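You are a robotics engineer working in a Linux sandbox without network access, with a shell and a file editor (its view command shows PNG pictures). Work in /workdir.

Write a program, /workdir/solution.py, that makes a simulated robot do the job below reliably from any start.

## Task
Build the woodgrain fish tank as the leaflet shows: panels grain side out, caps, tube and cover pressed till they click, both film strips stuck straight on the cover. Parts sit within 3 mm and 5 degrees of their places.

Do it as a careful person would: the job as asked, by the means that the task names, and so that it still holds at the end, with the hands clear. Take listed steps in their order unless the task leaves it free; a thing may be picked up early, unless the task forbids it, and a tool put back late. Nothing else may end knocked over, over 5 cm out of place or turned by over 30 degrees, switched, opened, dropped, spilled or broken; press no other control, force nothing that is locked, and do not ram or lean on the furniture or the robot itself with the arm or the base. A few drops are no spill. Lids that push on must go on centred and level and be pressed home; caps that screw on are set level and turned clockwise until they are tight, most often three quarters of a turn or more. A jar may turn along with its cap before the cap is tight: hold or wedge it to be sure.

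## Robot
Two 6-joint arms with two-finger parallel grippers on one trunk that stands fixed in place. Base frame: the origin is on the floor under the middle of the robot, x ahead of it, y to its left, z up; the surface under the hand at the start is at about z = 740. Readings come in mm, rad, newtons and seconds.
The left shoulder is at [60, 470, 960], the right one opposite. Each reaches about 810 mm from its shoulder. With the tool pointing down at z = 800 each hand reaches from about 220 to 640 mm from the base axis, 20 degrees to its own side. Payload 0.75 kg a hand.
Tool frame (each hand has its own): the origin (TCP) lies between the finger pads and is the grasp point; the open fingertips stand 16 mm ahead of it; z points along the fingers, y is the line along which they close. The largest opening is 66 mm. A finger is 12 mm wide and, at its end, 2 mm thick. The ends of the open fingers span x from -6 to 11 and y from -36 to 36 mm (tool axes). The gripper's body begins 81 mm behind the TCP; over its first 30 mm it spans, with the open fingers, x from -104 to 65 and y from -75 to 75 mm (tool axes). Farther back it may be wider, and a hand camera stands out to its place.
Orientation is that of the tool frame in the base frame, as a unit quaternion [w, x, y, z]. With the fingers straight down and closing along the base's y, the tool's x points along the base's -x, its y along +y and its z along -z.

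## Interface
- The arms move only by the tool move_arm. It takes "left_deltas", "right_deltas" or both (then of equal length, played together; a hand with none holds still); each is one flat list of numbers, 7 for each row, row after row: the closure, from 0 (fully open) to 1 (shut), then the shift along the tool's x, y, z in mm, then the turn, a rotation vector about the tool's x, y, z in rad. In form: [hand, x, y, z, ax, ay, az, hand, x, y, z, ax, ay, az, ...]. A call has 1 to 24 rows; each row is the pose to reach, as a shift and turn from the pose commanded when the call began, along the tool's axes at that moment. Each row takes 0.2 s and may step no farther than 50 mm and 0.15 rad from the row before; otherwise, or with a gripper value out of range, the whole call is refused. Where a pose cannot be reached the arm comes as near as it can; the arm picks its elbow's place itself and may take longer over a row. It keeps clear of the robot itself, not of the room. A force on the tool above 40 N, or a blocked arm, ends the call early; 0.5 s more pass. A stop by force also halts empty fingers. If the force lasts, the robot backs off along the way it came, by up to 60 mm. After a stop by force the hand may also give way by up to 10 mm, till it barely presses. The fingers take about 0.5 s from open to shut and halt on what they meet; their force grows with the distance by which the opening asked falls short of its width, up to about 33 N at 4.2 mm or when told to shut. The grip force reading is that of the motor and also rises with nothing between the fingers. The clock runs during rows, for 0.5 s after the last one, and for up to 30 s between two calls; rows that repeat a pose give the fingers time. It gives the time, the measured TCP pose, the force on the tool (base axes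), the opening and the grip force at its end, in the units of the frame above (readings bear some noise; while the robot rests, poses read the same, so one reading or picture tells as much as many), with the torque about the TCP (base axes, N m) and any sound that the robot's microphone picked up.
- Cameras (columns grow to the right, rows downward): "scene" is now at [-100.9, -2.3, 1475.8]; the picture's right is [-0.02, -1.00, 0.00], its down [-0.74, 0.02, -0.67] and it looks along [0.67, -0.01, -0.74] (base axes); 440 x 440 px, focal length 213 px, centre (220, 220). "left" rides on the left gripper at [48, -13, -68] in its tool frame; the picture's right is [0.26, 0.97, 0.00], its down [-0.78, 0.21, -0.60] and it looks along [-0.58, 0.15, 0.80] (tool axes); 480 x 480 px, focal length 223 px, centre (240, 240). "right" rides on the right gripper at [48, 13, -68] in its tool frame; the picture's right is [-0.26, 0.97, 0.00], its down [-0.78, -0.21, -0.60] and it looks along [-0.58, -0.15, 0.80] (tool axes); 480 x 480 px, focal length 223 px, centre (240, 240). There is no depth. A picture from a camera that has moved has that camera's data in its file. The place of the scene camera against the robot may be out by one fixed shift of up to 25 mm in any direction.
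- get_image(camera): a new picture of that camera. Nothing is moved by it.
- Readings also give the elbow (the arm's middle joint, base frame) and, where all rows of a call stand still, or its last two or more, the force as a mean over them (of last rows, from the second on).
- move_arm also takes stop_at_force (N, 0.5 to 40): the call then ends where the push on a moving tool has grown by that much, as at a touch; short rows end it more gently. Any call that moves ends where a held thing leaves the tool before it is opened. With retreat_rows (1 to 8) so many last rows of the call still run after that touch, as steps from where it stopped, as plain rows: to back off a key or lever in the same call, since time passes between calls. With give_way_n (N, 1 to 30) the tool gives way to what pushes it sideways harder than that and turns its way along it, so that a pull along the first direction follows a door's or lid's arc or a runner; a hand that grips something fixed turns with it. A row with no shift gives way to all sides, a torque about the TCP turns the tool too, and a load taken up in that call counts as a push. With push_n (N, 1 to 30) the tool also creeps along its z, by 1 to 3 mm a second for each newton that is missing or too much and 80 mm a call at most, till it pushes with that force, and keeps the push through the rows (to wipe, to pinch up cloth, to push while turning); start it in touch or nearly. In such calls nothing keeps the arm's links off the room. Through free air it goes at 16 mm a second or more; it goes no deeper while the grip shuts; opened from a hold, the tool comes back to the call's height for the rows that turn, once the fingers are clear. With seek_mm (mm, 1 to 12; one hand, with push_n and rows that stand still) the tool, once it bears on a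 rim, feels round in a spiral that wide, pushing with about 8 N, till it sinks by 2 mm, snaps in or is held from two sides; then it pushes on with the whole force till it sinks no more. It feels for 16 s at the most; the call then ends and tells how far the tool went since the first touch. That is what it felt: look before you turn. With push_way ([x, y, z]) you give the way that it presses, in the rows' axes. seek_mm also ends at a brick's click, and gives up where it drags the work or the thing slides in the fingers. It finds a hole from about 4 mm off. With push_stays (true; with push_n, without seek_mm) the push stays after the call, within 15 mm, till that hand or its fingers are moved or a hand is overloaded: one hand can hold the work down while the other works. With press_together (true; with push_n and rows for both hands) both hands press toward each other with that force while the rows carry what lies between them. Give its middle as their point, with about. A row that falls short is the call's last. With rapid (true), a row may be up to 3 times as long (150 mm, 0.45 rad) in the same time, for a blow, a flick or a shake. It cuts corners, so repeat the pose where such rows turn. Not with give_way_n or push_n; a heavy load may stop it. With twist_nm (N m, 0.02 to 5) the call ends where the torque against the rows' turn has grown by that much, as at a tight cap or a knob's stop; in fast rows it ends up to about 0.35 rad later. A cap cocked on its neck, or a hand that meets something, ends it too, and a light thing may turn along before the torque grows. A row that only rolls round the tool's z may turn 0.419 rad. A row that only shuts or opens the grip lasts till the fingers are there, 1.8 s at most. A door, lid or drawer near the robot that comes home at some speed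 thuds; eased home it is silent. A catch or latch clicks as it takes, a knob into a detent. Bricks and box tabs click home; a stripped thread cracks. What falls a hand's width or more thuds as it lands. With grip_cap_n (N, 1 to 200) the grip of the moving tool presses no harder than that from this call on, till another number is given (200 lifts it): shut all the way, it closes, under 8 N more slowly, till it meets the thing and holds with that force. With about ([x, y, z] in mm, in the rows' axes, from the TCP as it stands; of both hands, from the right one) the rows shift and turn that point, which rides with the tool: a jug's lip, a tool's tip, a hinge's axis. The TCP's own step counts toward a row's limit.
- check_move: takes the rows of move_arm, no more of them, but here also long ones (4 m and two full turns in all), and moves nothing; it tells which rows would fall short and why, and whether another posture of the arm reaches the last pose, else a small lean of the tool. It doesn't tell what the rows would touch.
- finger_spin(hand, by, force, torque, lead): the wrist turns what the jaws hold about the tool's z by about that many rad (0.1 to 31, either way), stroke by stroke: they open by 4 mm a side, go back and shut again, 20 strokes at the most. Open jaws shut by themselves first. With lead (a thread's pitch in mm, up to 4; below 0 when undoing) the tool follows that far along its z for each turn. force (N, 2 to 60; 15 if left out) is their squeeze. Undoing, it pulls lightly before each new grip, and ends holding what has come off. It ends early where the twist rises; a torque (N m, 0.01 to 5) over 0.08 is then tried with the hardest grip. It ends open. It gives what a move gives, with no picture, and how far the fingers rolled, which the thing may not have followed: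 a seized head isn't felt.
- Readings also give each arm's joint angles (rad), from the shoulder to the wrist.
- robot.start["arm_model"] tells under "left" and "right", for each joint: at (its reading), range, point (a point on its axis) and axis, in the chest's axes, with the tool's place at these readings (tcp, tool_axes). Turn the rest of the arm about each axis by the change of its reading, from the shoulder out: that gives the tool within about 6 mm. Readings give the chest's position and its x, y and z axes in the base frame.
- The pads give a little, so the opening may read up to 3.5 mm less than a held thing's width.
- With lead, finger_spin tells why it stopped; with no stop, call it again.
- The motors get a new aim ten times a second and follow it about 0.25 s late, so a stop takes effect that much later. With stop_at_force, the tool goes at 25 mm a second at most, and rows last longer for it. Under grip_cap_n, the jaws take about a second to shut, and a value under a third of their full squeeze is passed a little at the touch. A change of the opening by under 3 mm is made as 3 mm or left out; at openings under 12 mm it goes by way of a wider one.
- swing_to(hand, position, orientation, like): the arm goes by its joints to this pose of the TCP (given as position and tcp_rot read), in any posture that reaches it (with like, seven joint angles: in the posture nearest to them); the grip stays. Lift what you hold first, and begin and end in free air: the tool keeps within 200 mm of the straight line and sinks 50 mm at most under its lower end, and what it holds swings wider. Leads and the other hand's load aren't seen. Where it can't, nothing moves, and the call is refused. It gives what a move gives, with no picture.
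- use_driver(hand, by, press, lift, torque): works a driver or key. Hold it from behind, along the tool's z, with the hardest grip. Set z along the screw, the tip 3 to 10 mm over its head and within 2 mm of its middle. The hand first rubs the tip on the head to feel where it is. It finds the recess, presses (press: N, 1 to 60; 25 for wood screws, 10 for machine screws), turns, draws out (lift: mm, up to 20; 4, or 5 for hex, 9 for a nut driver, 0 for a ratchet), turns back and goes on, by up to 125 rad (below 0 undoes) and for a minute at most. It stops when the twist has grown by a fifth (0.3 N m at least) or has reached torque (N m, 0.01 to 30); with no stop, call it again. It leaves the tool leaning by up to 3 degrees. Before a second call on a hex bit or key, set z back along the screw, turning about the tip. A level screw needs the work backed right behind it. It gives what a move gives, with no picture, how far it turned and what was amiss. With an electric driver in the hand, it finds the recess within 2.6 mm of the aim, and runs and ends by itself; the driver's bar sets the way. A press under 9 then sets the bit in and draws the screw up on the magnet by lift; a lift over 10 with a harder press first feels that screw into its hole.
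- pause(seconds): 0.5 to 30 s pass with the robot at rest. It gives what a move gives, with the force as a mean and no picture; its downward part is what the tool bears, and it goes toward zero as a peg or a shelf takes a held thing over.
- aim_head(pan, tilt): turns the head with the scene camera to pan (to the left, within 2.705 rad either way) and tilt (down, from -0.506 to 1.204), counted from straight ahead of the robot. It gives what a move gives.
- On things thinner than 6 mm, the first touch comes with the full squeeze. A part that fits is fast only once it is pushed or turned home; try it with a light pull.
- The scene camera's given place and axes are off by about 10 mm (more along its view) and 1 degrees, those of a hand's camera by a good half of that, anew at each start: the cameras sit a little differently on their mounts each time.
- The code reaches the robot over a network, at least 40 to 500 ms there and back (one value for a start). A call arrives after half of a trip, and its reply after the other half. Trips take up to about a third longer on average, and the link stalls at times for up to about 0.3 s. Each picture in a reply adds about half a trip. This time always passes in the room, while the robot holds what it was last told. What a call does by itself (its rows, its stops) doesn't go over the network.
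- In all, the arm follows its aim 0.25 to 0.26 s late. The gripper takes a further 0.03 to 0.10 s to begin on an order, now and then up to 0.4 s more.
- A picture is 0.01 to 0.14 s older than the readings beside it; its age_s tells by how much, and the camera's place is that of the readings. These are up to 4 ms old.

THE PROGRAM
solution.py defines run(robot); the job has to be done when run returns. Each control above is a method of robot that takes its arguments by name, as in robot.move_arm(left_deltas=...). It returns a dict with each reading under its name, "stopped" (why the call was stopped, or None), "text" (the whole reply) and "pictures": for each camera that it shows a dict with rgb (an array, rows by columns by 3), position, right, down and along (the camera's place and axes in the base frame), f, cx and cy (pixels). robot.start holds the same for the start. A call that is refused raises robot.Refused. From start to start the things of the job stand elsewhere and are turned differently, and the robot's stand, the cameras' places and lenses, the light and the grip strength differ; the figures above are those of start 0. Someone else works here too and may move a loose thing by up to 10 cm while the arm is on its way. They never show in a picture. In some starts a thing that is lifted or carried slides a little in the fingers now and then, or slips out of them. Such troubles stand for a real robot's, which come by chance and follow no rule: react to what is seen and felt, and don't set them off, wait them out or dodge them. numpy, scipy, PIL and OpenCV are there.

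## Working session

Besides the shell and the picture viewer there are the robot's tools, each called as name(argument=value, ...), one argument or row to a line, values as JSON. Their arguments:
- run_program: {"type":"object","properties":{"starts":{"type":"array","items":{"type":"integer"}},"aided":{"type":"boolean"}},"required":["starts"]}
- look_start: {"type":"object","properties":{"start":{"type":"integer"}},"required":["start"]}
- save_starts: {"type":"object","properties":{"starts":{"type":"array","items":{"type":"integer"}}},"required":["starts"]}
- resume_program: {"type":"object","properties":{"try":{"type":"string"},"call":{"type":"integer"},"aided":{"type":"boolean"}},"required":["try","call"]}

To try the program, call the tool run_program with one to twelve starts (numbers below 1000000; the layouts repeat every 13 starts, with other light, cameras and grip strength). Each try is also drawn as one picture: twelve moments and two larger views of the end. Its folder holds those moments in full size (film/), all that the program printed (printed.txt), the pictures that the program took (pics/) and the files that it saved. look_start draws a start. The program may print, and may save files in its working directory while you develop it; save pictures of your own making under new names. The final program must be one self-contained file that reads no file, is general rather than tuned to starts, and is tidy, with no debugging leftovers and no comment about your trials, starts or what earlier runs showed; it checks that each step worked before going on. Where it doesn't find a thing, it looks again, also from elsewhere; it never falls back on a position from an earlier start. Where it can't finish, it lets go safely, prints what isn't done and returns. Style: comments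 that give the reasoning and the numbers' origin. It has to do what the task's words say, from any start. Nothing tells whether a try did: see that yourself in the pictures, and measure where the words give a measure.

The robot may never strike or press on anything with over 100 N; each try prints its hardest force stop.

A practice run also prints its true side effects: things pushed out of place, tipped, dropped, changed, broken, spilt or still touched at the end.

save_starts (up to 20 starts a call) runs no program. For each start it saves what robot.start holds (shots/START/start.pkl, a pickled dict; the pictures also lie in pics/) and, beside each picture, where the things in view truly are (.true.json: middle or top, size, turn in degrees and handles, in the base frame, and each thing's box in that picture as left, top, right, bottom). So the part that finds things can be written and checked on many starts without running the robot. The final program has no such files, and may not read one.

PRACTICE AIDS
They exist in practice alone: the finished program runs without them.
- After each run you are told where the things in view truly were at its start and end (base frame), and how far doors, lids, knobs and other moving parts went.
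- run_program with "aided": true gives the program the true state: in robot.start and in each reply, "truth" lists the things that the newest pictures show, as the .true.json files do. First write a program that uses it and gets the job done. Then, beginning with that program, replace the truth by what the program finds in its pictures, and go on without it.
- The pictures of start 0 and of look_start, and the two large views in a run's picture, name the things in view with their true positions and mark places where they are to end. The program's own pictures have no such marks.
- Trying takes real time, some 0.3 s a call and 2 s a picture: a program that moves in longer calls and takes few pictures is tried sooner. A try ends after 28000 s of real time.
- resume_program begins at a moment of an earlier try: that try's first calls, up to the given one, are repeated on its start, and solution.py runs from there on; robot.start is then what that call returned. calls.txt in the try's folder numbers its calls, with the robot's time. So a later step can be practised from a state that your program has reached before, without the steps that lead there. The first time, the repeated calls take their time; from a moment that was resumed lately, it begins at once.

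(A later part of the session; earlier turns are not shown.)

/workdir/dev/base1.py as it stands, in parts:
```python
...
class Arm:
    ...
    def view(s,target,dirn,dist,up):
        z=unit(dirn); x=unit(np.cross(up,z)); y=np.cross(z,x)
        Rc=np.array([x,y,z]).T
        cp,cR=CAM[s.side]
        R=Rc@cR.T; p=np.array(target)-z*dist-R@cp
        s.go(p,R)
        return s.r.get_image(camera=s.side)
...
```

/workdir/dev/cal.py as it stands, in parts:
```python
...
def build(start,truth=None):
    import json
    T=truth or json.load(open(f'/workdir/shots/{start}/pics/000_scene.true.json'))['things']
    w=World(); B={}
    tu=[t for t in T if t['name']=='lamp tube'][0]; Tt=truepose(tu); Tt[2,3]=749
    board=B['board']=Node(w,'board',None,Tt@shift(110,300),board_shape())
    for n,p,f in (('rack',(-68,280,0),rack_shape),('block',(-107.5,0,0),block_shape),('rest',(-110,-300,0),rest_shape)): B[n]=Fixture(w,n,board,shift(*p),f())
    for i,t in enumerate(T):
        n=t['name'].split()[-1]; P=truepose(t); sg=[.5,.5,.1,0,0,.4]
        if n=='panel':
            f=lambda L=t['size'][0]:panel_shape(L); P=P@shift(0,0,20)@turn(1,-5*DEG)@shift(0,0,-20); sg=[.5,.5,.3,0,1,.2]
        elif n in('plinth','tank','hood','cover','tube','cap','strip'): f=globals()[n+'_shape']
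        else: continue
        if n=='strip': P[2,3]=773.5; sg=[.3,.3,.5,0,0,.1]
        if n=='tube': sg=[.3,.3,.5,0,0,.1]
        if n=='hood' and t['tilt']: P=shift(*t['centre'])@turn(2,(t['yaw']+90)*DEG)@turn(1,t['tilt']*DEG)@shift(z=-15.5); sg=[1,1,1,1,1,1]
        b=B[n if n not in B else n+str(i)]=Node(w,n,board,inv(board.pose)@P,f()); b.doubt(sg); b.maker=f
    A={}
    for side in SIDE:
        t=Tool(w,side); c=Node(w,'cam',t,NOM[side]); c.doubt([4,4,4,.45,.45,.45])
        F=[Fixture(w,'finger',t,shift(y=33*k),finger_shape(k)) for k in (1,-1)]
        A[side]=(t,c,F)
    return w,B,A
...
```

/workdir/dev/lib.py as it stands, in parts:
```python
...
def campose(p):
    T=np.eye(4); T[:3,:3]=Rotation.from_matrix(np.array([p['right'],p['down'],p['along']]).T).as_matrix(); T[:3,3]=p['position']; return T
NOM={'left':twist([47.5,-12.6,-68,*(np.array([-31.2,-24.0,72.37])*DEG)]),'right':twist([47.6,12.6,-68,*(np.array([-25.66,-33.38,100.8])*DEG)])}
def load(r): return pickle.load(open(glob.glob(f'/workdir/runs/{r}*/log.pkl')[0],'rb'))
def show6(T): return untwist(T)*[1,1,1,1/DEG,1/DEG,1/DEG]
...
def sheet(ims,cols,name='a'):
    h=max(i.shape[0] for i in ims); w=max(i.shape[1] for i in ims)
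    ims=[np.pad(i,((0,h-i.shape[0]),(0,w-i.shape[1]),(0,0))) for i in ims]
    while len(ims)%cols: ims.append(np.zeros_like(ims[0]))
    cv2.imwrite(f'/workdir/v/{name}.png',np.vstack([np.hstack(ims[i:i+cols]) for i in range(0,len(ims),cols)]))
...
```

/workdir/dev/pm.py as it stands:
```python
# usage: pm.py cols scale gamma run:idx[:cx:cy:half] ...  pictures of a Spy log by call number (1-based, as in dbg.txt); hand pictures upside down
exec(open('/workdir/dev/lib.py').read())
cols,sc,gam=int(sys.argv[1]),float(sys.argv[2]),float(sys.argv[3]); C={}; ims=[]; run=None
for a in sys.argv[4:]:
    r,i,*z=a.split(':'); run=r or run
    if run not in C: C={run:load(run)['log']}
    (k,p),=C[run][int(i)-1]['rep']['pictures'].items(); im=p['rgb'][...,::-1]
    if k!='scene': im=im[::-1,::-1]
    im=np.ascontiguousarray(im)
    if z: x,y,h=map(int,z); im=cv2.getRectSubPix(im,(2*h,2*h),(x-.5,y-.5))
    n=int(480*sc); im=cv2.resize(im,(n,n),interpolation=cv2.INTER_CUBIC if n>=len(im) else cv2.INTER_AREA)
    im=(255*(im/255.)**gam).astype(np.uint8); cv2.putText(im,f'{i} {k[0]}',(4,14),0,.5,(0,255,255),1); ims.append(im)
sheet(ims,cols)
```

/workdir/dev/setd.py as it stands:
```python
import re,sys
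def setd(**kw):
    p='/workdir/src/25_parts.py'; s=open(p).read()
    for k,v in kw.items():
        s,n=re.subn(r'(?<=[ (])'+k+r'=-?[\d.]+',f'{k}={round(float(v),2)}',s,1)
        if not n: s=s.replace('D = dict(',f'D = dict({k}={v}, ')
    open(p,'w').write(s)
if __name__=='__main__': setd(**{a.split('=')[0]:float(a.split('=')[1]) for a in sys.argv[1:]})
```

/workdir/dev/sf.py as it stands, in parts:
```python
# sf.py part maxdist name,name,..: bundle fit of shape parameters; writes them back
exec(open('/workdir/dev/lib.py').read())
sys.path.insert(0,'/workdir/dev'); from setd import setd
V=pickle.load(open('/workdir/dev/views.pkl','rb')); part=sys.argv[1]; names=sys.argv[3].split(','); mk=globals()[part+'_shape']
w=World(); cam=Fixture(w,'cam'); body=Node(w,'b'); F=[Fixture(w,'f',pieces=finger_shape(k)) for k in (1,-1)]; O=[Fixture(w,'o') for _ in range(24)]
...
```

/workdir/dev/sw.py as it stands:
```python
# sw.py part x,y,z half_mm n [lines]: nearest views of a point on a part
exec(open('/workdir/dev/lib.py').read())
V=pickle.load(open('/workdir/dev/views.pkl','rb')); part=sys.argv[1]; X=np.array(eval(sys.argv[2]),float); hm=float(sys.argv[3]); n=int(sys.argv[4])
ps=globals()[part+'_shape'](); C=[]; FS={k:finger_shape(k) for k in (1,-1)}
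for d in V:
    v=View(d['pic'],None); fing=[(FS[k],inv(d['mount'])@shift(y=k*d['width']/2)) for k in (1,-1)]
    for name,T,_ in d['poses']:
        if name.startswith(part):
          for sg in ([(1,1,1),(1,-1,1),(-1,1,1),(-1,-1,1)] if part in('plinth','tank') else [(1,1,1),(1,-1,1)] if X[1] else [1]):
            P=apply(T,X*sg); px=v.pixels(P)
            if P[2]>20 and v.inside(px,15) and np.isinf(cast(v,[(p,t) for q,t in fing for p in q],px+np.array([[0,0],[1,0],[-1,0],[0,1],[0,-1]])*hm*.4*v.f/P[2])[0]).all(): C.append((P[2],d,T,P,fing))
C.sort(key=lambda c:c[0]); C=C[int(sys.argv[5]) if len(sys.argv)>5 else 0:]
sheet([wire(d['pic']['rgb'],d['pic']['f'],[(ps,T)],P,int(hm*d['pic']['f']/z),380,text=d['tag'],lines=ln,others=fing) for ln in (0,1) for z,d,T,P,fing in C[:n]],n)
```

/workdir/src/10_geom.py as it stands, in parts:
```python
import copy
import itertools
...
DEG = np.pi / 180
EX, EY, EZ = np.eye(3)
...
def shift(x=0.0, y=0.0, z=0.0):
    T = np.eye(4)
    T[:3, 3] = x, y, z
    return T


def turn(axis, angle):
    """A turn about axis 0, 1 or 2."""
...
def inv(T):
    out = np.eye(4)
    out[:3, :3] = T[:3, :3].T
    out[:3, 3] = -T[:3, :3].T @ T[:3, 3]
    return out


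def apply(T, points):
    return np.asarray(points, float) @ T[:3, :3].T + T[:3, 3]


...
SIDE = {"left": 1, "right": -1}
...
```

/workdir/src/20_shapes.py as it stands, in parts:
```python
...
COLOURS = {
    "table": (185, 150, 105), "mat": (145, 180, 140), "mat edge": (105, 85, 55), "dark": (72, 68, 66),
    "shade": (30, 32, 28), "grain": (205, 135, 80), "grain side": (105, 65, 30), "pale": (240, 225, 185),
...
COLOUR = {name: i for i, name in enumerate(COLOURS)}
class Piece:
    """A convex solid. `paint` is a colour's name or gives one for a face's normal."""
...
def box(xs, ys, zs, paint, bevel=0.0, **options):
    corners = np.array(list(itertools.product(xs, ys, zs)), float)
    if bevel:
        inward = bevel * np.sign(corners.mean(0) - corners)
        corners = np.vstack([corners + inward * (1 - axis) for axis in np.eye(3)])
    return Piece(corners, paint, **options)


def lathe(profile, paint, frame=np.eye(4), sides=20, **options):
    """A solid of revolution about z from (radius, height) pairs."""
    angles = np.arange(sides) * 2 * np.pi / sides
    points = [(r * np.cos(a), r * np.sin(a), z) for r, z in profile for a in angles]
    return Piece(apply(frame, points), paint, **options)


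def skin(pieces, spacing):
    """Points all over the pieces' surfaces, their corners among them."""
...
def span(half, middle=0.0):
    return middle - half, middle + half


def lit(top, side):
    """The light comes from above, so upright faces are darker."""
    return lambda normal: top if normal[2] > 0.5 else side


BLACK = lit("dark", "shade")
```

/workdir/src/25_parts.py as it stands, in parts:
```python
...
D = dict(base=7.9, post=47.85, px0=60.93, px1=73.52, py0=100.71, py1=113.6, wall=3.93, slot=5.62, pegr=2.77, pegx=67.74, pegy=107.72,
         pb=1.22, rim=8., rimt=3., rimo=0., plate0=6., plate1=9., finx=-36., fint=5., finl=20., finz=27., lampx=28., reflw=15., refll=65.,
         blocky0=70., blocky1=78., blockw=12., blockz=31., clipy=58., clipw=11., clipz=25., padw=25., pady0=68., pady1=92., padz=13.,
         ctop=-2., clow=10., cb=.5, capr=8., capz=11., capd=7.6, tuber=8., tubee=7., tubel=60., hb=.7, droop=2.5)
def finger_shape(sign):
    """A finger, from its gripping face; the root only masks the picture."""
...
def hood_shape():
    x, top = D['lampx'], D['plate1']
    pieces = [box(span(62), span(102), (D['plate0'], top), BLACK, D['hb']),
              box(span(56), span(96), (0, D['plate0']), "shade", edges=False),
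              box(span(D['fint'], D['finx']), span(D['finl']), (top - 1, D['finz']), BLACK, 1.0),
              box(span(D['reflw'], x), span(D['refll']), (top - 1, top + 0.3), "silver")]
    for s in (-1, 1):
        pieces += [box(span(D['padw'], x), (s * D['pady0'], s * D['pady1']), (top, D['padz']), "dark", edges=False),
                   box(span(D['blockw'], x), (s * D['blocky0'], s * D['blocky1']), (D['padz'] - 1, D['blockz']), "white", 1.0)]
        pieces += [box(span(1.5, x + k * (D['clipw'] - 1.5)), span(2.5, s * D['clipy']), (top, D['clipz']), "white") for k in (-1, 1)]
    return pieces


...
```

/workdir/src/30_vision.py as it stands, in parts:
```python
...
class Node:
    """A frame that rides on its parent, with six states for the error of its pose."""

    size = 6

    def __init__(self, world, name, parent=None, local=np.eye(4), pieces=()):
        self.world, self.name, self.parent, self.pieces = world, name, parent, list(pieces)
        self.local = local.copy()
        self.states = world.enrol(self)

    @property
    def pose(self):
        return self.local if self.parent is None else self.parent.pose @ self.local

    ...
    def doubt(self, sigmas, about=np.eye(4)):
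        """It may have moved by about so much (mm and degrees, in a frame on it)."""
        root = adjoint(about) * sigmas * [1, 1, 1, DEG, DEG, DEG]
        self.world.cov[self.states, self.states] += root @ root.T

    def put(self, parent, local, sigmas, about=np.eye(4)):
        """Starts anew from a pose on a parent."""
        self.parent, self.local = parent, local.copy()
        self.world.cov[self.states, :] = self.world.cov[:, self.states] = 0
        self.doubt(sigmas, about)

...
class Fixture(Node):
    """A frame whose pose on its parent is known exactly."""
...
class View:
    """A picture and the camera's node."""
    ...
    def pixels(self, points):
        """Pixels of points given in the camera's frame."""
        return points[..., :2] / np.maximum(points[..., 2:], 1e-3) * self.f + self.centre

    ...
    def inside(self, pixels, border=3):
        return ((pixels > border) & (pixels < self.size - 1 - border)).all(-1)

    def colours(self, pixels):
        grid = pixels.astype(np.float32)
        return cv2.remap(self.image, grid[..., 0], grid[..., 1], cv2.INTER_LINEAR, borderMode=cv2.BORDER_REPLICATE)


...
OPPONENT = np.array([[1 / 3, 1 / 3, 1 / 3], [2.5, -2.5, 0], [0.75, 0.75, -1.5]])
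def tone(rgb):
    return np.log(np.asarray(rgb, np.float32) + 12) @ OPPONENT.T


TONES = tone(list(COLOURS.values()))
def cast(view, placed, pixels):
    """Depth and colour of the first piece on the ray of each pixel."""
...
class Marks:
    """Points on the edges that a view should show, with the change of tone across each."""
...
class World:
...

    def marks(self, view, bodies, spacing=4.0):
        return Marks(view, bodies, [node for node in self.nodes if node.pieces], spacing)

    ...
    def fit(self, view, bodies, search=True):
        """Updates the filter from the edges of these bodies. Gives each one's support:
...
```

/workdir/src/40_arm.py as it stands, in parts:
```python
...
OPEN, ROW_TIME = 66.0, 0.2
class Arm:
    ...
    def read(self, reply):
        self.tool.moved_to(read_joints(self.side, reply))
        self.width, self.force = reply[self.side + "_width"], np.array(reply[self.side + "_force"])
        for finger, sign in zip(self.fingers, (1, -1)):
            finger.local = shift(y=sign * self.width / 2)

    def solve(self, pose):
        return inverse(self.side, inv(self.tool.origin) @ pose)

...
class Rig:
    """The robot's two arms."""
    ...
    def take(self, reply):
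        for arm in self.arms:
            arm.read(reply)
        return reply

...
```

View /workdir/v/a.png

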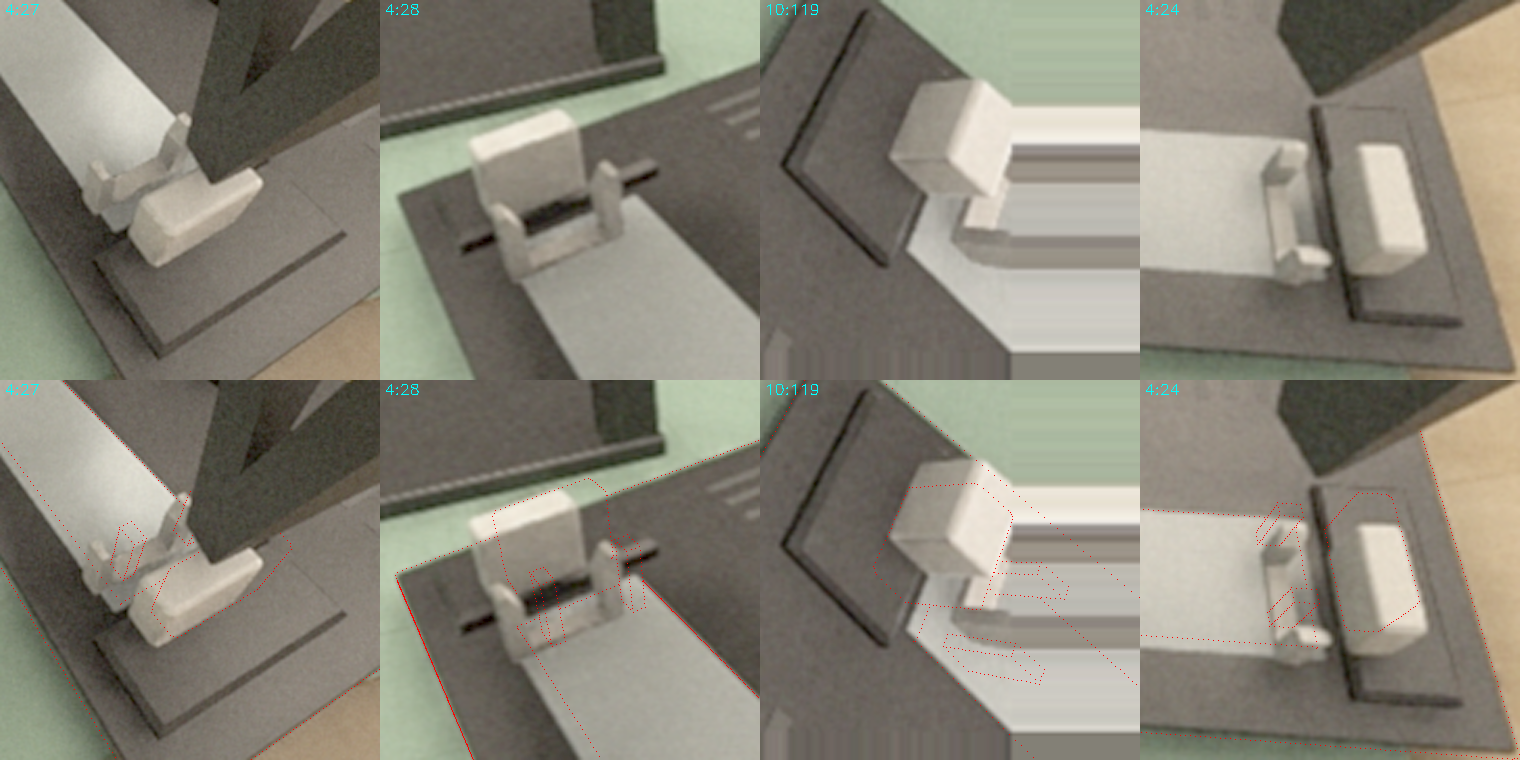

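```bash
cd /workdir && sed -i 's/,s,1)/,s,count=1)/' dev/setd.py && python3 dev/setd.py base=8 post=48 px0=61.5 py0=101.5 px1=73.5 py1=113.5 wall=3.2 slot=6 pegr=2.8 pegx=67.5 pegy=107.5 pb=1.2 lampx=32 reflw=17 refll=66 blockw=11 blocky0=70 blocky1=77 clipy=60 padz=12 && python3 dev/views.py >/dev/null; (python3 dev/sf.py hood 330 plate0,plate1,lampx,reflw,refll,blocky0,blocky1,blockw,blockz,padz,hb & python3 dev/sf.py cover 330 ctop,clow; python3 dev/sf.py tank 400 rim,rimt,rimo; python3 dev/sf.py cap 200 capr,capz,capd; python3 dev/sf.py tube 250 tuber,tubel;  wait); cat > dev/ortho.py <<'EOF'
# ortho.py "part,(cx,cy,cz),axes,half" ...: median of the best views, rectified to a plane of the part; ticks each 5 mm
exec(open('/workdir/dev/lib.py').read())
V=pickle.load(open('/workdir/dev/views.pkl','rb')); FS={k:finger_shape(k) for k in (1,-1)}; ims=[]
for a in sys.argv[1:]:
    part,X,ax,half,*nn=a.split(':'); X=np.array(eval(X),float); half=float(half); i,j=('xyz'.index(c) for c in ax); N=500; k=N/2/half
    g=(np.arange(N)+.5)/k-half; P=np.zeros((N,N,3))+X; P[...,i]+=g; P[...,j]-=g[:,None]; C=[]
    for d in V:
        v=View(d['pic'],None); fing=[(p,inv(d['mount'])@shift(y=s*d['width']/2)) for s in (1,-1) for p in FS[s]]
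        for name,T,_ in d['poses']:
            if not name.startswith(part): continue
            for sg in ([(1,1,1),(1,-1,1),(-1,1,1),(-1,-1,1)] if part in('plinth','tank','tube') else [(1,1,1),(1,-1,1)]):
                c=apply(T,X*sg); px=v.pixels(apply(T,P[60::95,60::95].reshape(-1,3)*sg)); e=inv(T)[:3,3]*sg-X; n=3-i-j
                if c[2]>20 and v.inside(px).all() and np.isinf(cast(v,fing,px)[0]).all() and e[n]*(int(nn[1]) if len(nn)>1 else 1)>0: C.append((np.linalg.norm(e)*c[2]/abs(e[n]),d,T,sg,v))
    C.sort(key=lambda c:c[0]); S=[]
    for _,d,T,sg,v in C[:int(nn[0]) if nn else 5]:
        u=v.pixels(apply(T,P*sg)).astype(np.float32); im=cv2.remap(d['pic']['rgb'][...,::-1].astype(np.float32),u[...,0],u[...,1],cv2.INTER_CUBIC); S.append(im/np.median(im))
    im=np.mean(S,0); im=(255*np.clip(im/np.percentile(im,99),0,1)**.7).astype(np.uint8); st=5 if half<40 else 10
    for t in range(-150,150,st):
        u=int((t-X[i]+half)*k); w=int((half-t+X[j])*k)
        cv2.putText(im,str(t),(u-10,N-4),0,.4,(0,0,255),1); cv2.putText(im,str(t),(0,w+4),0,.4,(0,0,255),1)
        for t2 in range(-150,150,st): cv2.circle(im,(u,int((half-t2+X[j])*k)),1,(0,0,255),-1)
    cv2.putText(im,a,(30,14),0,.5,(255,255,0),1); ims.append(im)
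sheet(ims,3)
EOF
python3 dev/ortho.py plinth:65,105,48:xy:13:3 hood:32,72,12:xy:32 hood:-36,0,27:xy:32 hood:32,58,18:xz:22:2:-1 cover:0,95,15:xz:35:3 hood:-36,0,18:yz:32:3
```

```text
75 [0.83 0.17] ctop=-4.45 clow=8.57
75 [0.87 0.1 ] ctop=-5.91 clow=7.68
75 [0.87 0.09] ctop=-5.96 clow=7.64
[0.09 0.05]
87 [0.88 0.5 ] rim=9.22 rimt=2.98 rimo=-0.03
87 [0.95 0.2 ] rim=10.24 rimt=2.82 rimo=0.07
87 [0.95 0.18] rim=10.38 rimt=2.79 rimo=0.08
[0.03 0.03 0.03]
51 [0.7  0.29] plate0=5.20 plate1=9.02 lampx=31.02 reflw=17.01 refll=66.35 blocky0=69.67 blocky1=77.29 blockw=10.87 blockz=31.95 padz=12.88 hb=0.61
53 [0.76 0.14] plate0=4.24 plate1=9.78 lampx=30.14 reflw=16.19 refll=66.10 blocky0=69.19 blocky1=77.55 blockw=11.12 blockz=32.23 padz=14.04 hb=1.45
53 [0.77 0.12] plate0=4.13 plate1=9.91 lampx=30.09 reflw=16.15 refll=66.10 blocky0=69.01 blocky1=77.66 blockw=11.12 blockz=32.21 padz=14.55 hb=1.51
[0.21 0.11 0.04 0.04 0.07 0.08 0.07 0.18 0.13 0.21 0.08]
13 [0.88 0.51] capr=7.65 capz=11.85 capd=7.73
13 [0.97 0.26] capr=7.55 capz=12.32 capd=7.57
13 [0.97 0.25] capr=7.55 capz=12.39 capd=7.57
[0.04 0.4  0.1 ]
26 [0.96 0.13] tuber=7.94 tubel=59.77
26 [0.94 0.11] tuber=7.93 tubel=59.66
26 [0.94 0.11] tuber=7.93 tubel=59.65
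[0.01 0.17]
```

View /workdir/v/a.png

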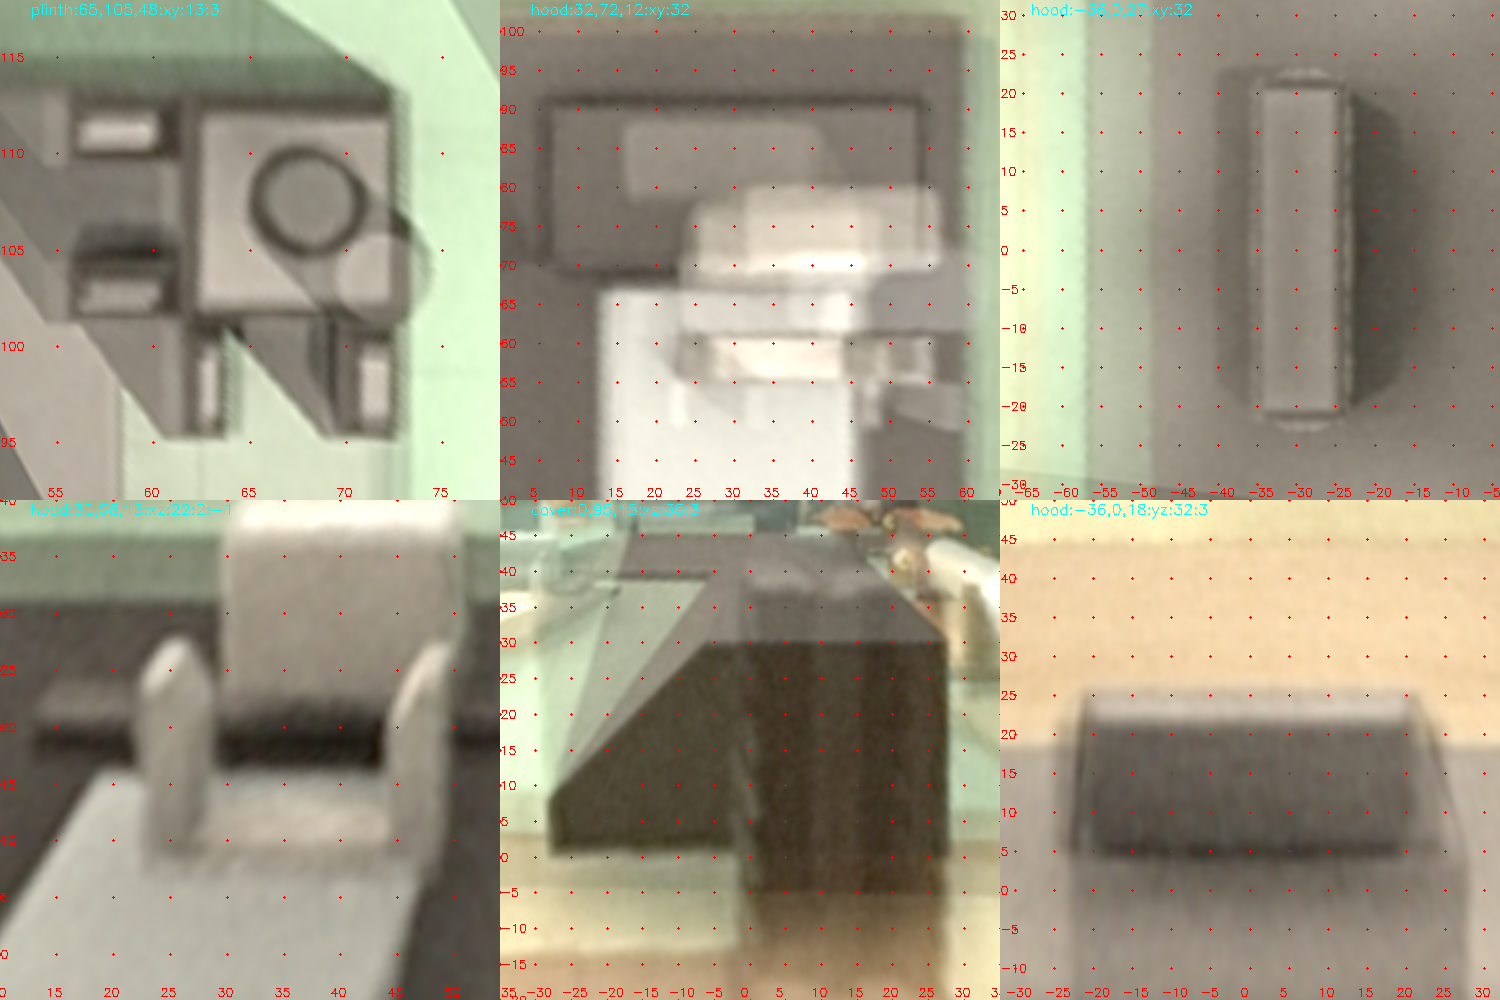

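```bash
cd /workdir && python3 dev/setd.py wall=3 pegr=2.9 pb=1 plate0=4 plate1=9 lampx=30 reflw=16 refll=66 blocky0=69.5 blocky1=77.5 blockw=11 blockz=31 padz=13 hb=1.2 finx=-30 fint=6 finl=22 finz=27 padw=24 pady0=69 pady1=92 clipw=12.5 clipy=58 clipz=26 clipt=4 clipl=2.5 ctop=-6 clow=8 rim=10 rimt=3 rimo=0 capr=7.6 capz=12 capd=7.6 tuber=8 tubel=60 && python3 - <<'EOF'
p='/workdir/src/25_parts.py'; s=open(p).read()
s=s.replace('''[box(span(1.5, x + k * (D['clipw'] - 1.5)), span(2.5, s * D['clipy']), (top, D['clipz']), "white") for k in (-1, 1)]''','''[box((x + k * D['clipw'], x + k * (D['clipw'] - D['clipt'])), span(D['clipl'], s * D['clipy']), (top - 1, D['clipz']), "white", 1.0) for k in (-1, 1)]''')
open(p,'w').write(s)
EOF
python3 dev/views.py > /dev/null; python3 dev/sf.py hood 300 plate0,plate1,finx,fint,finl,finz,clipw,clipt,clipl,clipy,clipz,padz,blockz
head -8 src/25_parts.py
```

```text
40 [0.82 0.18] plate0=3.56 plate1=9.04 finx=-30.17 fint=5.62 finl=21.71 finz=26.87 clipw=12.54 clipt=3.79 clipl=2.55 clipy=58.09 clipz=25.67 padz=13.10 blockz=31.56
40 [0.84 0.13] plate0=3.43 plate1=9.05 finx=-30.23 fint=5.47 finl=21.69 finz=26.59 clipw=12.68 clipt=3.72 clipl=2.62 clipy=58.18 clipz=24.78 padz=13.17 blockz=31.74
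40 [0.83 0.14] plate0=3.40 plate1=9.05 finx=-30.23 fint=5.46 finl=21.68 finz=26.57 clipw=12.78 clipt=3.92 clipl=2.62 clipy=58.20 clipz=24.50 padz=13.16 blockz=31.76
[0.18 0.12 0.05 0.05 0.06 0.22 0.22 0.44 0.13 0.11 0.39 0.17 0.14]
# A part's frame: the origin under its middle, x away from the robot and y to the
# left when it stands as in the leaflet. Outer sizes are the parts' own; details
# were measured in close pictures.
D = dict(clipl=2.62, clipt=3.92, base=8.0, post=48.0, px0=61.5, px1=73.5, py0=101.5, py1=113.5, wall=3.0, slot=6.0, pegr=2.9, pegx=67.5, pegy=107.5,
         pb=1.0, rim=10.0, rimt=3.0, rimo=0.0, plate0=3.4, plate1=9.05, finx=-30.23, fint=5.46, finl=21.68, finz=26.57, lampx=30.0, reflw=16.0, refll=66.0,
         blocky0=69.5, blocky1=77.5, blockw=11.0, blockz=31.76, clipy=58.2, clipw=12.78, clipz=24.5, padw=24.0, pady0=69.0, pady1=92.0, padz=13.16,
         ctop=-6.0, clow=8.0, cb=.5, capr=7.6, capz=12.0, capd=7.6, tuber=8.0, tubee=7., tubel=60.0, hb=1.2, droop=2.5)
```

```bash
cd /workdir && cp src/25_parts.py dev/parts_D.py && cat > src/25_parts.py <<'EOF'
# A thing's frame: the origin under its middle, x away from the robot and y to the
# left when it stands as in the leaflet. Outer sizes are the kit's and the task's;
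# the details were measured in close pictures.

def finger_shape(sign):
    """A finger, from its gripping face. The pad can't be seen, and the root only hides things."""
    blade = [(x, y, 13.5) for x in (-0.4, 9.9) for y in (0.1, 0.4)]
    blade += [(-22, 5.9, -48.1), (-22, 25, -48.1), (19.5, 6.2, -36.1), (19.5, 23.3, -36.1)]
    root = [(x, y, z) for x, z in ((19, -34), (26, -42), (28, -50), (25, -58), (-23, -45), (-25, -90), (18, -90))
            for y in (4.5, 24.5 if z > -40 else 29)]
    return [Piece(np.array(blade) * [1, sign, 1], "shade"),
            box(span(6), (0, 2 * sign), (0, 16), "unknown", glass=True),
            Piece(np.array(root) * [1, sign, 1], "unknown", edges=False)]


def palm_shape(side):
    """The fingers' rail, the motor, the block on the back, the camera and the wrist."""
    blocks = (((-30, 29), span(75), (-118, -81)), ((-27, 30), span(20), (-165, -118)),
              ((-104, -27), span(42), (-152, -100)), ((38, 65), span(12, -14 * SIDE[side]), (-88, -63)))
    return [box(*block, "unknown", edges=False) for block in blocks] + [
        lathe([(38, -235), (38, -160)], "unknown", sides=8, edges=False)]


BOARD = np.array([170.0, 430.0])  # half sizes of the green board
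TABLE = -9.0  # the table's top, from the board's


def board_shape():
    return [box(span(BOARD[0]), span(BOARD[1]), (TABLE, 0), lit("board", "board edge"), creases=True)]


def table_shape():
    """The table round the board, and the room that the leaflet leans in behind it."""
    leaflet = [(x, y, z) for x, z in ((255, TABLE), (325, 280), (450, TABLE), (450, 280)) for y in (-215, 255)]
    return [box((-190, 330), (-600, 520), (-50, TABLE), "table", edges=False), Piece(leaflet, "unknown", edges=False)]


RACK_SLOTS = (-57, -19, 19, 57)


def rack_shape():
    return [box(span(72), span(50), (0, 8), "wood", edges=False)] + [
        box(span(2.5, x + side), span(50), (8, 18), "wood", edges=False) for x in RACK_SLOTS for side in (-5, 5)]


def block_shape():
    return [box(span(40), span(60), (0, 23.5), "unknown", edges=False)]


def rest_shape():
    return [box(span(18), span(50), (0, 8), "wood", edges=False)] + [
        box(span(4, x), span(4, y), (8, 25), "wood", edges=False) for x in (-13, 13) for y in (-44, 44)]


def strip_shape(droop=2.5):
    """A film strip; its ends droop where they overhang the block."""
    ends = [Piece([(x, side * y, z + face) for x in span(13.5) for y, z in ((66, 0), (88, -droop)) for face in span(0.5)],
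                  "grain") for side in (-1, 1)]
    return [box(span(13.5), span(66), span(0.5), "grain"), *ends]


def panel_shape(length):
    """The grain faces -x."""
    def paint(normal):
        return "pale" if normal[2] > 0.5 else "grain side" if normal[0] < -0.5 else "pale side"
    return [box(span(2), span(length / 2), (0, 40), paint, creases=True)]


POSTS = [(67.5 * sx, 107.5 * sy) for sx in (1, -1) for sy in (1, -1)]
FLOOR, POST_TOP = 8.0, 48.0


def plinth_shape():
    """A floor and four posts, each with a peg and with two grooves, 6 mm wide and deep."""
    pieces = [box(span(75), span(115), (0, FLOOR), BLACK, 1.0)]
    for x, y in POSTS:
        for xs, ys in ((span(6), span(6)), ((-6, -3), (-12, 6)), ((3, 6), (-12, 6)),
                       ((-12, 6), (-6, -3)), ((-12, 6), (3, 6))):
            pieces.append(box(x + np.sign(x) * np.array(xs), y + np.sign(y) * np.array(ys),
                              (FLOOR - 1, POST_TOP), BLACK, 1.0))
        pieces.append(lathe([(2.9, 47), (2.9, 55), (2, 56)], BLACK, shift(x, y), 12))
    return pieces


def tank_shape():
    """Only the black rim shows reliably; the glass is there to be kept clear of."""
    walls = [wall for s in (-1, 1) for wall in (((s * 60, s * 57), span(100)), (span(60), (s * 100, s * 97)))]
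    return ([box(*wall, (110, 120), "shade") for wall in walls]
            + [box(*wall, (0, 110), "unknown", glass=True) for wall in walls])


LAMP = 30.0  # the lamp lies so far behind the hood's middle, and the handle as far before it


def hood_shape():
    """Lip, plate, handle and reflector; at each end a pad for the cover, a socket and a clip."""
    pieces = [box(span(56), span(96), (0, 4), "shade", edges=False),
              box(span(62), span(102), (3.6, 9), BLACK, 1.2),
              box(span(5.5, -LAMP), span(21.8), (8, 26.7), BLACK, 1.0),
              box(span(16, LAMP), span(66), (8, 9.3), "silver")]
    for s in (-1, 1):
        pieces += [box(span(24, LAMP), (s * 69, s * 92), (9, 13), "dark", edges=False),
                   box(span(11, LAMP), (s * 69.5, s * 77.5), (12, 31.5), "white", 1.0)]
        pieces += [box(span(2, LAMP + x), span(2.6, s * 58), (8, 25), "white", 1.0) for x in span(10.7)]
    return pieces


def cover_shape():
    outline = ((28, 0), (28, 30), (-6, 30), (-28, 8), (-28, 0))
    return [Piece([(x, y, z) for x, z in outline for y in span(95)], BLACK, creases=True)]


def tube_shape():
    """Its origin is the middle of its axis."""
    return [lathe([(radius, -half), (radius, half)], paint, turn(0, np.pi / 2), 24)
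            for radius, half, paint in ((8, 60, "white"), (7, 68, "unknown"))]


def cap_shape():
    dome = [(7.6 * np.cos(a), 12 + 7.2 * np.sin(a)) for a in np.array([0, 20, 40, 60, 80]) * DEG]
    return [lathe([(7.1, 0), (7.6, 0.5), *dome], "gold")]


EOF
sed -i 's/"mat": (145/"board": (145/; s/"mat edge": (105/"board edge": (105/' src/20_shapes.py
python3 - <<'EOF'
p='/workdir/src/30_vision.py'; s=open(p).read()
s=s.replace('''    size = 6

    def __init__(self, world, name, parent''','''    size, found = 6, True

    def __init__(self, world, name, parent''')
s=s.replace('''    def marks(self, view, bodies, spacing=4.0):
        return Marks(view, bodies, [node for node in self.nodes if node.pieces], spacing)''','''    def solids(self):
        return [node for node in self.nodes if node.pieces and node.found]

    def marks(self, view, bodies, spacing=4.0):
        return Marks(view, bodies, self.solids(), spacing)''')
open(p,'w').write(s)
EOF
cat > src/45_bench.py <<'EOF'
# ----------------------------------------------------------------------------
# The kit: how each part can lie and be gripped, and where it belongs.
# ----------------------------------------------------------------------------

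# The tool's pose on the part, the width gripped, the opening to come with, and a penalty.
Grasp = collections.namedtuple("Grasp", "pose width opening penalty")

TILTS = np.arange(-60, 61, 7.5) * DEG
# The corners of a fingertip (pad and blade) and the spot of the pad that does the holding.
TIP_CORNERS, TIP = np.array([[-6, 0, 16], [6, 0, 16], [11, 0, 13.5]]), np.array([0, 0, 9.0])


def pinches(point, closing, width, play, penalty=0.0, down=-EZ):
    """Grasps at every tilt about the closing line and with the hand either way round.
    The pads lie over the point, and the fingertips reach just as far down as it."""
    grasps = []
    for sign, tilt in itertools.product((1, -1), TILTS):
        pose = np.eye(4)
        pose[:3, :3] = np.column_stack([np.cross(sign * closing, down), sign * closing, down])
        pose = pose @ turn(1, tilt)
        reach = ((TIP_CORNERS - TIP) @ pose[:3, :3].T @ down).max()
        pose[:3, 3] = point - reach * down - pose[:3, :3] @ TIP
        grasps.append(Grasp(pose, width, min(width + 2 * play, OPEN), penalty + 0.6 * tilt ** 2))
    return grasps


class Part(Node):
    """A loose thing. `rests` are the poses in which it can lie on a flat top."""

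    def __init__(self, world, name, pieces, grasps=(), rests=(np.eye(4),), round_about=None):
        super().__init__(world, name, world.board, pieces=pieces)
        self.grasps, self.rests, self.round_about = list(grasps), rests, round_about
        self.skin, self.found, self.seated = skin(pieces, 4.0), False, False


def make_panel(world, length):
    # By its faces anywhere along the top; one that lies flat, across its edges.
    places = np.arange(-90, 91, 15.0)
    places = places[np.abs(places) < length / 2 - 10]
    grasps = [g for y in places for g in pinches([0, y, 19], EX, 4, 6, (y / 60) ** 2)]
    grasps += [g for y in places[::2] for s in (-1, 1) for g in pinches([1.5 * s, y, 20], EZ, 40, 8, 3, s * EX)]
    rests = [shift(z=2) @ turn(1, s * np.pi / 2) @ shift(z=-20) for s in (-1, 1)]
    return Part(world, "long panel" if length > 150 else "short panel", panel_shape(length), grasps, rests)


def make_cap(world):
    ways = [turn(2, a)[:3, 0] for a in np.arange(0, 360, 15) * DEG]
    grasps = [g for closing in ways[:12] for g in pinches([0, 0, 2], closing, 15, 5)]
    # One that lies on its side, with its x down, is taken from there.
    grasps += pinches([3, 0, 8], EY, 15, 5, 0.5, EX)
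    return Part(world, "cap", cap_shape(), grasps, [np.eye(4), shift(-9, 0, 7.6) @ turn(1, np.pi / 2)], 2)


class Bench(World):
    """The green board and all that stands on or round it."""

    def __init__(self):
        super().__init__()
        self.board = Node(self, "board", pieces=board_shape())
        self.table = Fixture(self, "table", self.board, pieces=table_shape())
        self.rack = Fixture(self, "rack", self.board, shift(-68, 280), rack_shape())
        self.block = Fixture(self, "block", self.board, shift(-107.5, 0), block_shape())
        self.rest = Fixture(self, "rest", self.board, shift(-110, -300), rest_shape())

        self.plinth = Part(self, "plinth", plinth_shape(), [
            g for x, y in POSTS for closing in (EX, EY)
            for g in pinches([x, y, 24] - 3 * np.sign([x, y, 0]) * closing, closing, 18, 8)])
        self.panels = [make_panel(self, length) for length in (121, 121, 201, 201)]
        self.caps = [make_cap(self) for _ in POSTS]
        self.tank = Part(self, "tank", tank_shape(), [g for x in span(58.5) for g in pinches([x, 0, 92], EX, 3, 9)])
        self.hood = Part(self, "hood", hood_shape(),
                         pinches([-LAMP, 0, 11], EX, 11, 7) + pinches([-LAMP, 0, 11], EY, 43.5, 8, 1.0))
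        self.tube = Part(self, "tube", tube_shape(),
                         [g for y in range(-30, 31, 15) for g in pinches([0, y, -6.5], EX, 16, 6, (y / 30) ** 2)],
                         [shift(z=8)], 1)
        self.cover = Part(self, "cover", cover_shape(),
                          [g for y in range(-45, 46, 15) for g in pinches([0, y, 1.5], EX, 56, 5, (y / 30) ** 2)])
        self.strips = [Part(self, "film strip", strip_shape(), rests=[shift(z=24.5)]) for _ in range(2)]
        self.parts = [*self.strips, *self.panels, self.tube, self.plinth, self.tank, self.hood, self.cover, *self.caps]

        # What lies in a holder is first expected there; the panels lean 5 degrees in their slots.
        homes = [(panel, self.rack, shift(x, 0, 8) @ turn(1, -5 * DEG), [1, 2, 0.3, 0.1, 2, 0.3])
                 for panel, x in zip(self.panels, RACK_SLOTS)]
        homes += [(strip, self.block, shift(x, 0, 24.5), [1, 1, 0.5, 0.1, 0.1, 0.5])
                  for strip, x in zip(self.strips, span(27.5))]
        homes += [(self.tube, self.rest, shift(z=19), [1, 2, 0.5, 0.1, 0, 0.3])]
        for part, holder, local, sigmas in homes:
            part.put(holder, local, sigmas)
            part.found = True

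    def bodies(self):
        return [self.board] + [part for part in self.parts if part.found]


def ground(x, y):
    """The height of the board, or of the table beside it."""
    return np.where((np.abs(x) < BOARD[0]) & (np.abs(y) < BOARD[1]), 0.0, TABLE)


EOF
cat > src/50_find.py <<'EOF'
# ----------------------------------------------------------------------------
# Finding things anew, by colour. This gives a pose to a few millimetres, near
# enough for the edges to take over.
# ----------------------------------------------------------------------------

def find_board(bench, view):
    """The board is the green rectangle of its size on the table (z = 740 by the task)."""
    cell, height = 5.0, 740 - TABLE
    x, y = np.meshgrid(np.arange(100, 900, cell), np.arange(-750, 750, cell), indexing="ij")
    size = np.rint(2 * BOARD / cell).astype(int)
    options = []
    for yaw in np.arange(-15, 16, 1.5) * DEG:
        frame = shift(500, 0, height) @ turn(2, yaw) @ shift(-500)
        pixels = view.pixels(apply(inv(view.camera.pose) @ frame, np.stack([x, y, 0 * x], -1)))
        red, green, blue = np.log(view.colours(pixels) + 12).transpose(2, 0, 1)
        greenness = 2 * green - red - blue
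        # The rim counts most: the middle is covered with things, and the table shows all round.
        inner, whole, outer = (ndimage.uniform_filter(greenness, size + more) * np.prod(size + more) for more in (-12, 0, 10))
        score = (whole - 0.8 * inner) - 1.2 * (outer - whole)
        best = np.unravel_index(score.argmax(), score.shape)
        options.append((score[best], frame @ shift(x[best], y[best])))
    seen = inv(view.camera.pose) @ max(options, key=lambda option: option[0])[1]
    bench.board.put(None, view.camera.pose @ seen, [30, 30, 4, 0.2, 0.2, 2])


EOF
cat > dev/replay.py <<'EOF'
exec(open('/workdir/dev/lib.py').read())
class Stub: pass
def make(start):
    b=Bench(); r=Stub(); r.start=start; rig=Rig(r,b); head=Node(b,'scene',None,campose(start['pictures']['scene'])); head.doubt([15,15,20,1,1,1]); return b,rig,head
def truepose(t):
    n=t['name'].split()[-1]; z=t['centre'][2] if n in('tube','strip') else t['foot_top_z'][0]
    P=shift(*t['centre'][:2],z)@turn(2,(t['yaw']+90)*DEG)
    if n=='hood' and t['tilt']: P=shift(*t['centre'])@turn(2,(t['yaw']+90)*DEG)@shift(z=-15.5)
    return P
def alltruth(D):
    T={}
    for tr in [D['start']['truth']]+[l['rep'].get('truth') or [] for l in D['log']]:
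        for t in tr: T[(t['name'],round(t['centre'][0]/8),round(t['centre'][1]/8)) if 'cap' in t['name'] else t['name']]=t
    return list(T.values())
def pictures(D,rig,head):
    for i,l in enumerate(D['log']):
        if 'left_position' in l['rep']: rig.take(l['rep'])
        if l['name']=='get_image':
            (k,p),=l['rep']['pictures'].items(); arm=None if k=='scene' else getattr(rig,k)
            yield i+1,arm,View(p,arm.camera if arm else head),p
EOF
cat > t.py <<'EOF'
exec(open('/workdir/dev/replay.py').read())
ST={}
for run in sorted(glob.glob('runs/010_*')):
    D=pickle.load(open(run+'/log.pkl','rb')); b,rig,head=make(D['start']); TT=alltruth(D); S=[]
    tu=[t for t in TT if t['name']=='lamp tube'][0]; TB=truepose(tu); TB[2,3]=749; TB=TB@shift(110,300); caps=iter(b.caps); lf=''
    for t in TT:
        n=t['name'].split()[-1]
        if n in('plinth','tank','hood','cover','cap'): p=next(caps,None) if n=='cap' else getattr(b,n); p.put(b.board,inv(TB)@truepose(t),[1,1,.5,.1+t['tilt'],.1+t['tilt'],1]); p.found=True
        if n=='leaflet': lf=(apply(inv(TB),t['centre']).round(0),t['size'],t['yaw'])
    for i,arm,v,p in pictures(D,rig,head):
        if i>30: break
        if not arm: find_board(b,v); e0=show6(inv(TB)@b.board.pose)[[0,1,5]]
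        else: b.fit(v,arm.fingers)
        s=b.fit(v,[b.board,*b.strips,*b.panels,b.tube]); n=sum(x[1] for x in s.values()); S.append(sum(x[0]*x[1] for x in s.values())/max(n,1))
        g=np.stack(np.meshgrid(*[np.arange(0,v.size,3.)]*2),-1); d,c=cast(v,[(pc,inv(v.camera.pose)@nd.pose) for nd in b.solids() for pc in nd.pieces],g.reshape(-1,2))
        t=tone(v.colours(g)).reshape(-1,3); c[~np.isfinite(d)|(d<120)]=-1; t=t-np.median(t[c==COLOUR['board']],0)+TONES[COLOUR['board']]
        for k in set(c): ST.setdefault((k,bool(arm)),[]).append(t[c==k][::1 if (c==k).sum()<500 else 10])
    print(run[9:],e0.round(0),show6(inv(TB)@b.board.pose).round(1),(np.array(S)*100).astype(int),lf)
for n,k in COLOUR.items():
    t=np.concatenate(ST[k,True]); m=np.median(t,0); print(n,TONES[k],m,np.median(abs(t-m),0)*1.48,(np.exp(np.linalg.solve(OPPONENT,m))-12).round(0),np.median(np.concatenate(ST.get((k,False),[t])),0))
EOF
sed -i 's/^import copy$/import collections/' src/10_geom.py; time python3 t.py | tr -s ' '
```

```text
start0 [ 14. -495. 4.] [ 13.5 -487.2 1.5 0.1 -0. 4.9] [35 0 0 0 24 14 9 14 0 0 0 9 15] (array([311., 30., 124.]), [420.0, 193.0, 265.0], -89.0)
start1 [ 47. -512. 3.] [ 5.2 -542.4 3.5 0.1 0.1 0.1] [24 0 0 52 23 26 25 22 13 28 17 24 26] 
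start11 [ 31. -547. 3.] [ -1.3 -543.3 2.9 -0.2 0. -1.1] [30 0 0 4 18 4 10 14 14 0 22 10 6] (array([326., 10., 124.]), [420.0, 193.0, 265.0], -101.0)
start12 [ 23. -480. 5.] [ 16.3 -509.5 8.1 0.1 0. 2.4] [35 0 0 32 24 4 28 27 12 12 16 31 23] 
start15 [ 57. -526. 5.] [ 15.4 -506.9 -0.8 0.2 0.1 3.6] [32 0 0 45 25 4 22 17 11 72 26 22 7] (array([326., 15., 124.]), [420.0, 193.0, 265.0], -85.0)
start3 [ -0. -10. -2.] [-0.3 4.8 2.5 -0.1 -0.1 0.4] [ 92 86 93 97 98 79 97 78 100 100 92 67 97] 
start4 [ 25. -669. 5.] [ 19.9 -708.7 1.7 0.1 0. 4.4] [25 0 0 0 8 0 7 4 3 3 0 19 4] (array([321., 74., 124.]), [420.0, 193.0, 265.0], -98.0)
start5 [ 13. -638. 3.] [ 26.3 -590.2 -2.4 -0.2 -0.2 1.4] [25 0 0 0 13 10 26 17 3 1 10 21 7] (array([300., 24., 124.]), [420.0, 193.0, 265.0], -87.0)
start6 [ 14. 425. 2.] [-12.4 386.3 0.3 0.2 -0.1 -1. ] [39 13 14 62 17 14 25 8 0 0 22 33 23] 
start7 [ 11. -515. 5.] [ 20.7 -515.2 -0.2 -0.1 0.2 0.3] [34 0 0 43 18 14 18 20 26 29 30 20 20] (array([312., 51., 124.]), [420.0, 193.0, 265.0], -88.0)
start8 [ -2. -545. 2.] [ -11.8 -512.5 9.4 0. 0.1 0.6] [24 0 0 41 18 8 12 28 13 10 17 28 21] 
start9 [ 22. -531. 3.] [ 28.7 -518.7 -1.5 -0.4 -0. 0.8] [27 0 0 32 16 2 18 19 11 5 10 11 4] (array([309., 98., 124.]), [420.0, 193.0, 265.0], -86.0)
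table [5.04 0.49 0.63] [nan nan nan] [nan nan nan] [nan nan nan] [5. 0.19 0.55]
board [ 5.11 -0.5 0.2 ] [ 5.11 -0.5 0.2 ] [0.21 0.16 0.03] [145. 180. 140.] [ 5.1 -0.49 0.2 ]
board edge [4.51 0.47 0.7 ] [nan nan nan] [nan nan nan] [nan nan nan] [5.13 0.05 0.56]
dark [4.39 0.12 0.07] [ 5.01 -0.04 0.21] [0.32 0.47 0.42] [144. 147. 125.] [ 5.1 -0.06 0.24]
shade [ 3.74 -0.12 0.11] [ 5. -0.15 0.22] [0.34 0.51 0.2 ] [139. 149. 122.] [ 4.92 -0.13 0.27]
grain [4.96 0.97 1. ] [5.12 0.26 0.59] [0.16 0.32 0.07] [190. 169. 117.] [5.26 0.25 0.58]
grain side [4.28 1.05 1.22] [ 4.97 -0.47 0.2 ] [0.4 0.37 0.04] [125. 154. 120.] [ 5.19 -0.42 0.21]
pale [5.43 0.15 0.32] [ 5.05 -0.49 0.2 ] [0.31 0.35 0.04] [137. 169. 131.] [ 5.22 -0.49 0.2 ]
pale side [4.87 0.26 0.45] [ 4.99 -0.52 0.21] [0.36 0.36 0.03] [127. 159. 122.] [ 5.29 -0.5 0.22]
wood [4.61 0.74 0.74] [ 4.95 -0.5 0.2 ] [0.44 0.48 0.04] [121. 150. 117.] [ 5.17 -0.5 0.21]
white [5.39 0.06 0.09] [ 5.18 -0.48 0.15] [0.35 0.7 0.07] [155. 190. 153.] [ 5.05 -0.56 0.05]
silver [ 5.24 -0.07 0.02] [ 4.95 -0.13 0.13] [0.24 0.22 0.05] [129. 137. 121.] [ 4.91 -0.99 -0.09]
gold [4.43 0.59 1.84] [ 4.9 -0.51 0.19] [0.46 0.94 0.65] [115. 144. 112.] [ 4.98 -1.39 -0.25]
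unknown [4.94 0. 0. ] [ 4.83 -0.06 0.4 ] [0.52 0.46 0.24] [123. 126. 92.] [ 4.51 -0.08 0.29]
numpy/_core/fromnumeric.py:3860: RuntimeWarning: Mean of empty slice.
  return _methods._mean(a, axis=axis, dtype=dtype,
numpy/_core/_methods.py:136: RuntimeWarning: invalid value encountered in divide
  ret = um.true_divide(

real	0m25.171s
user	0m24.708s
sys	0m0.430s
```

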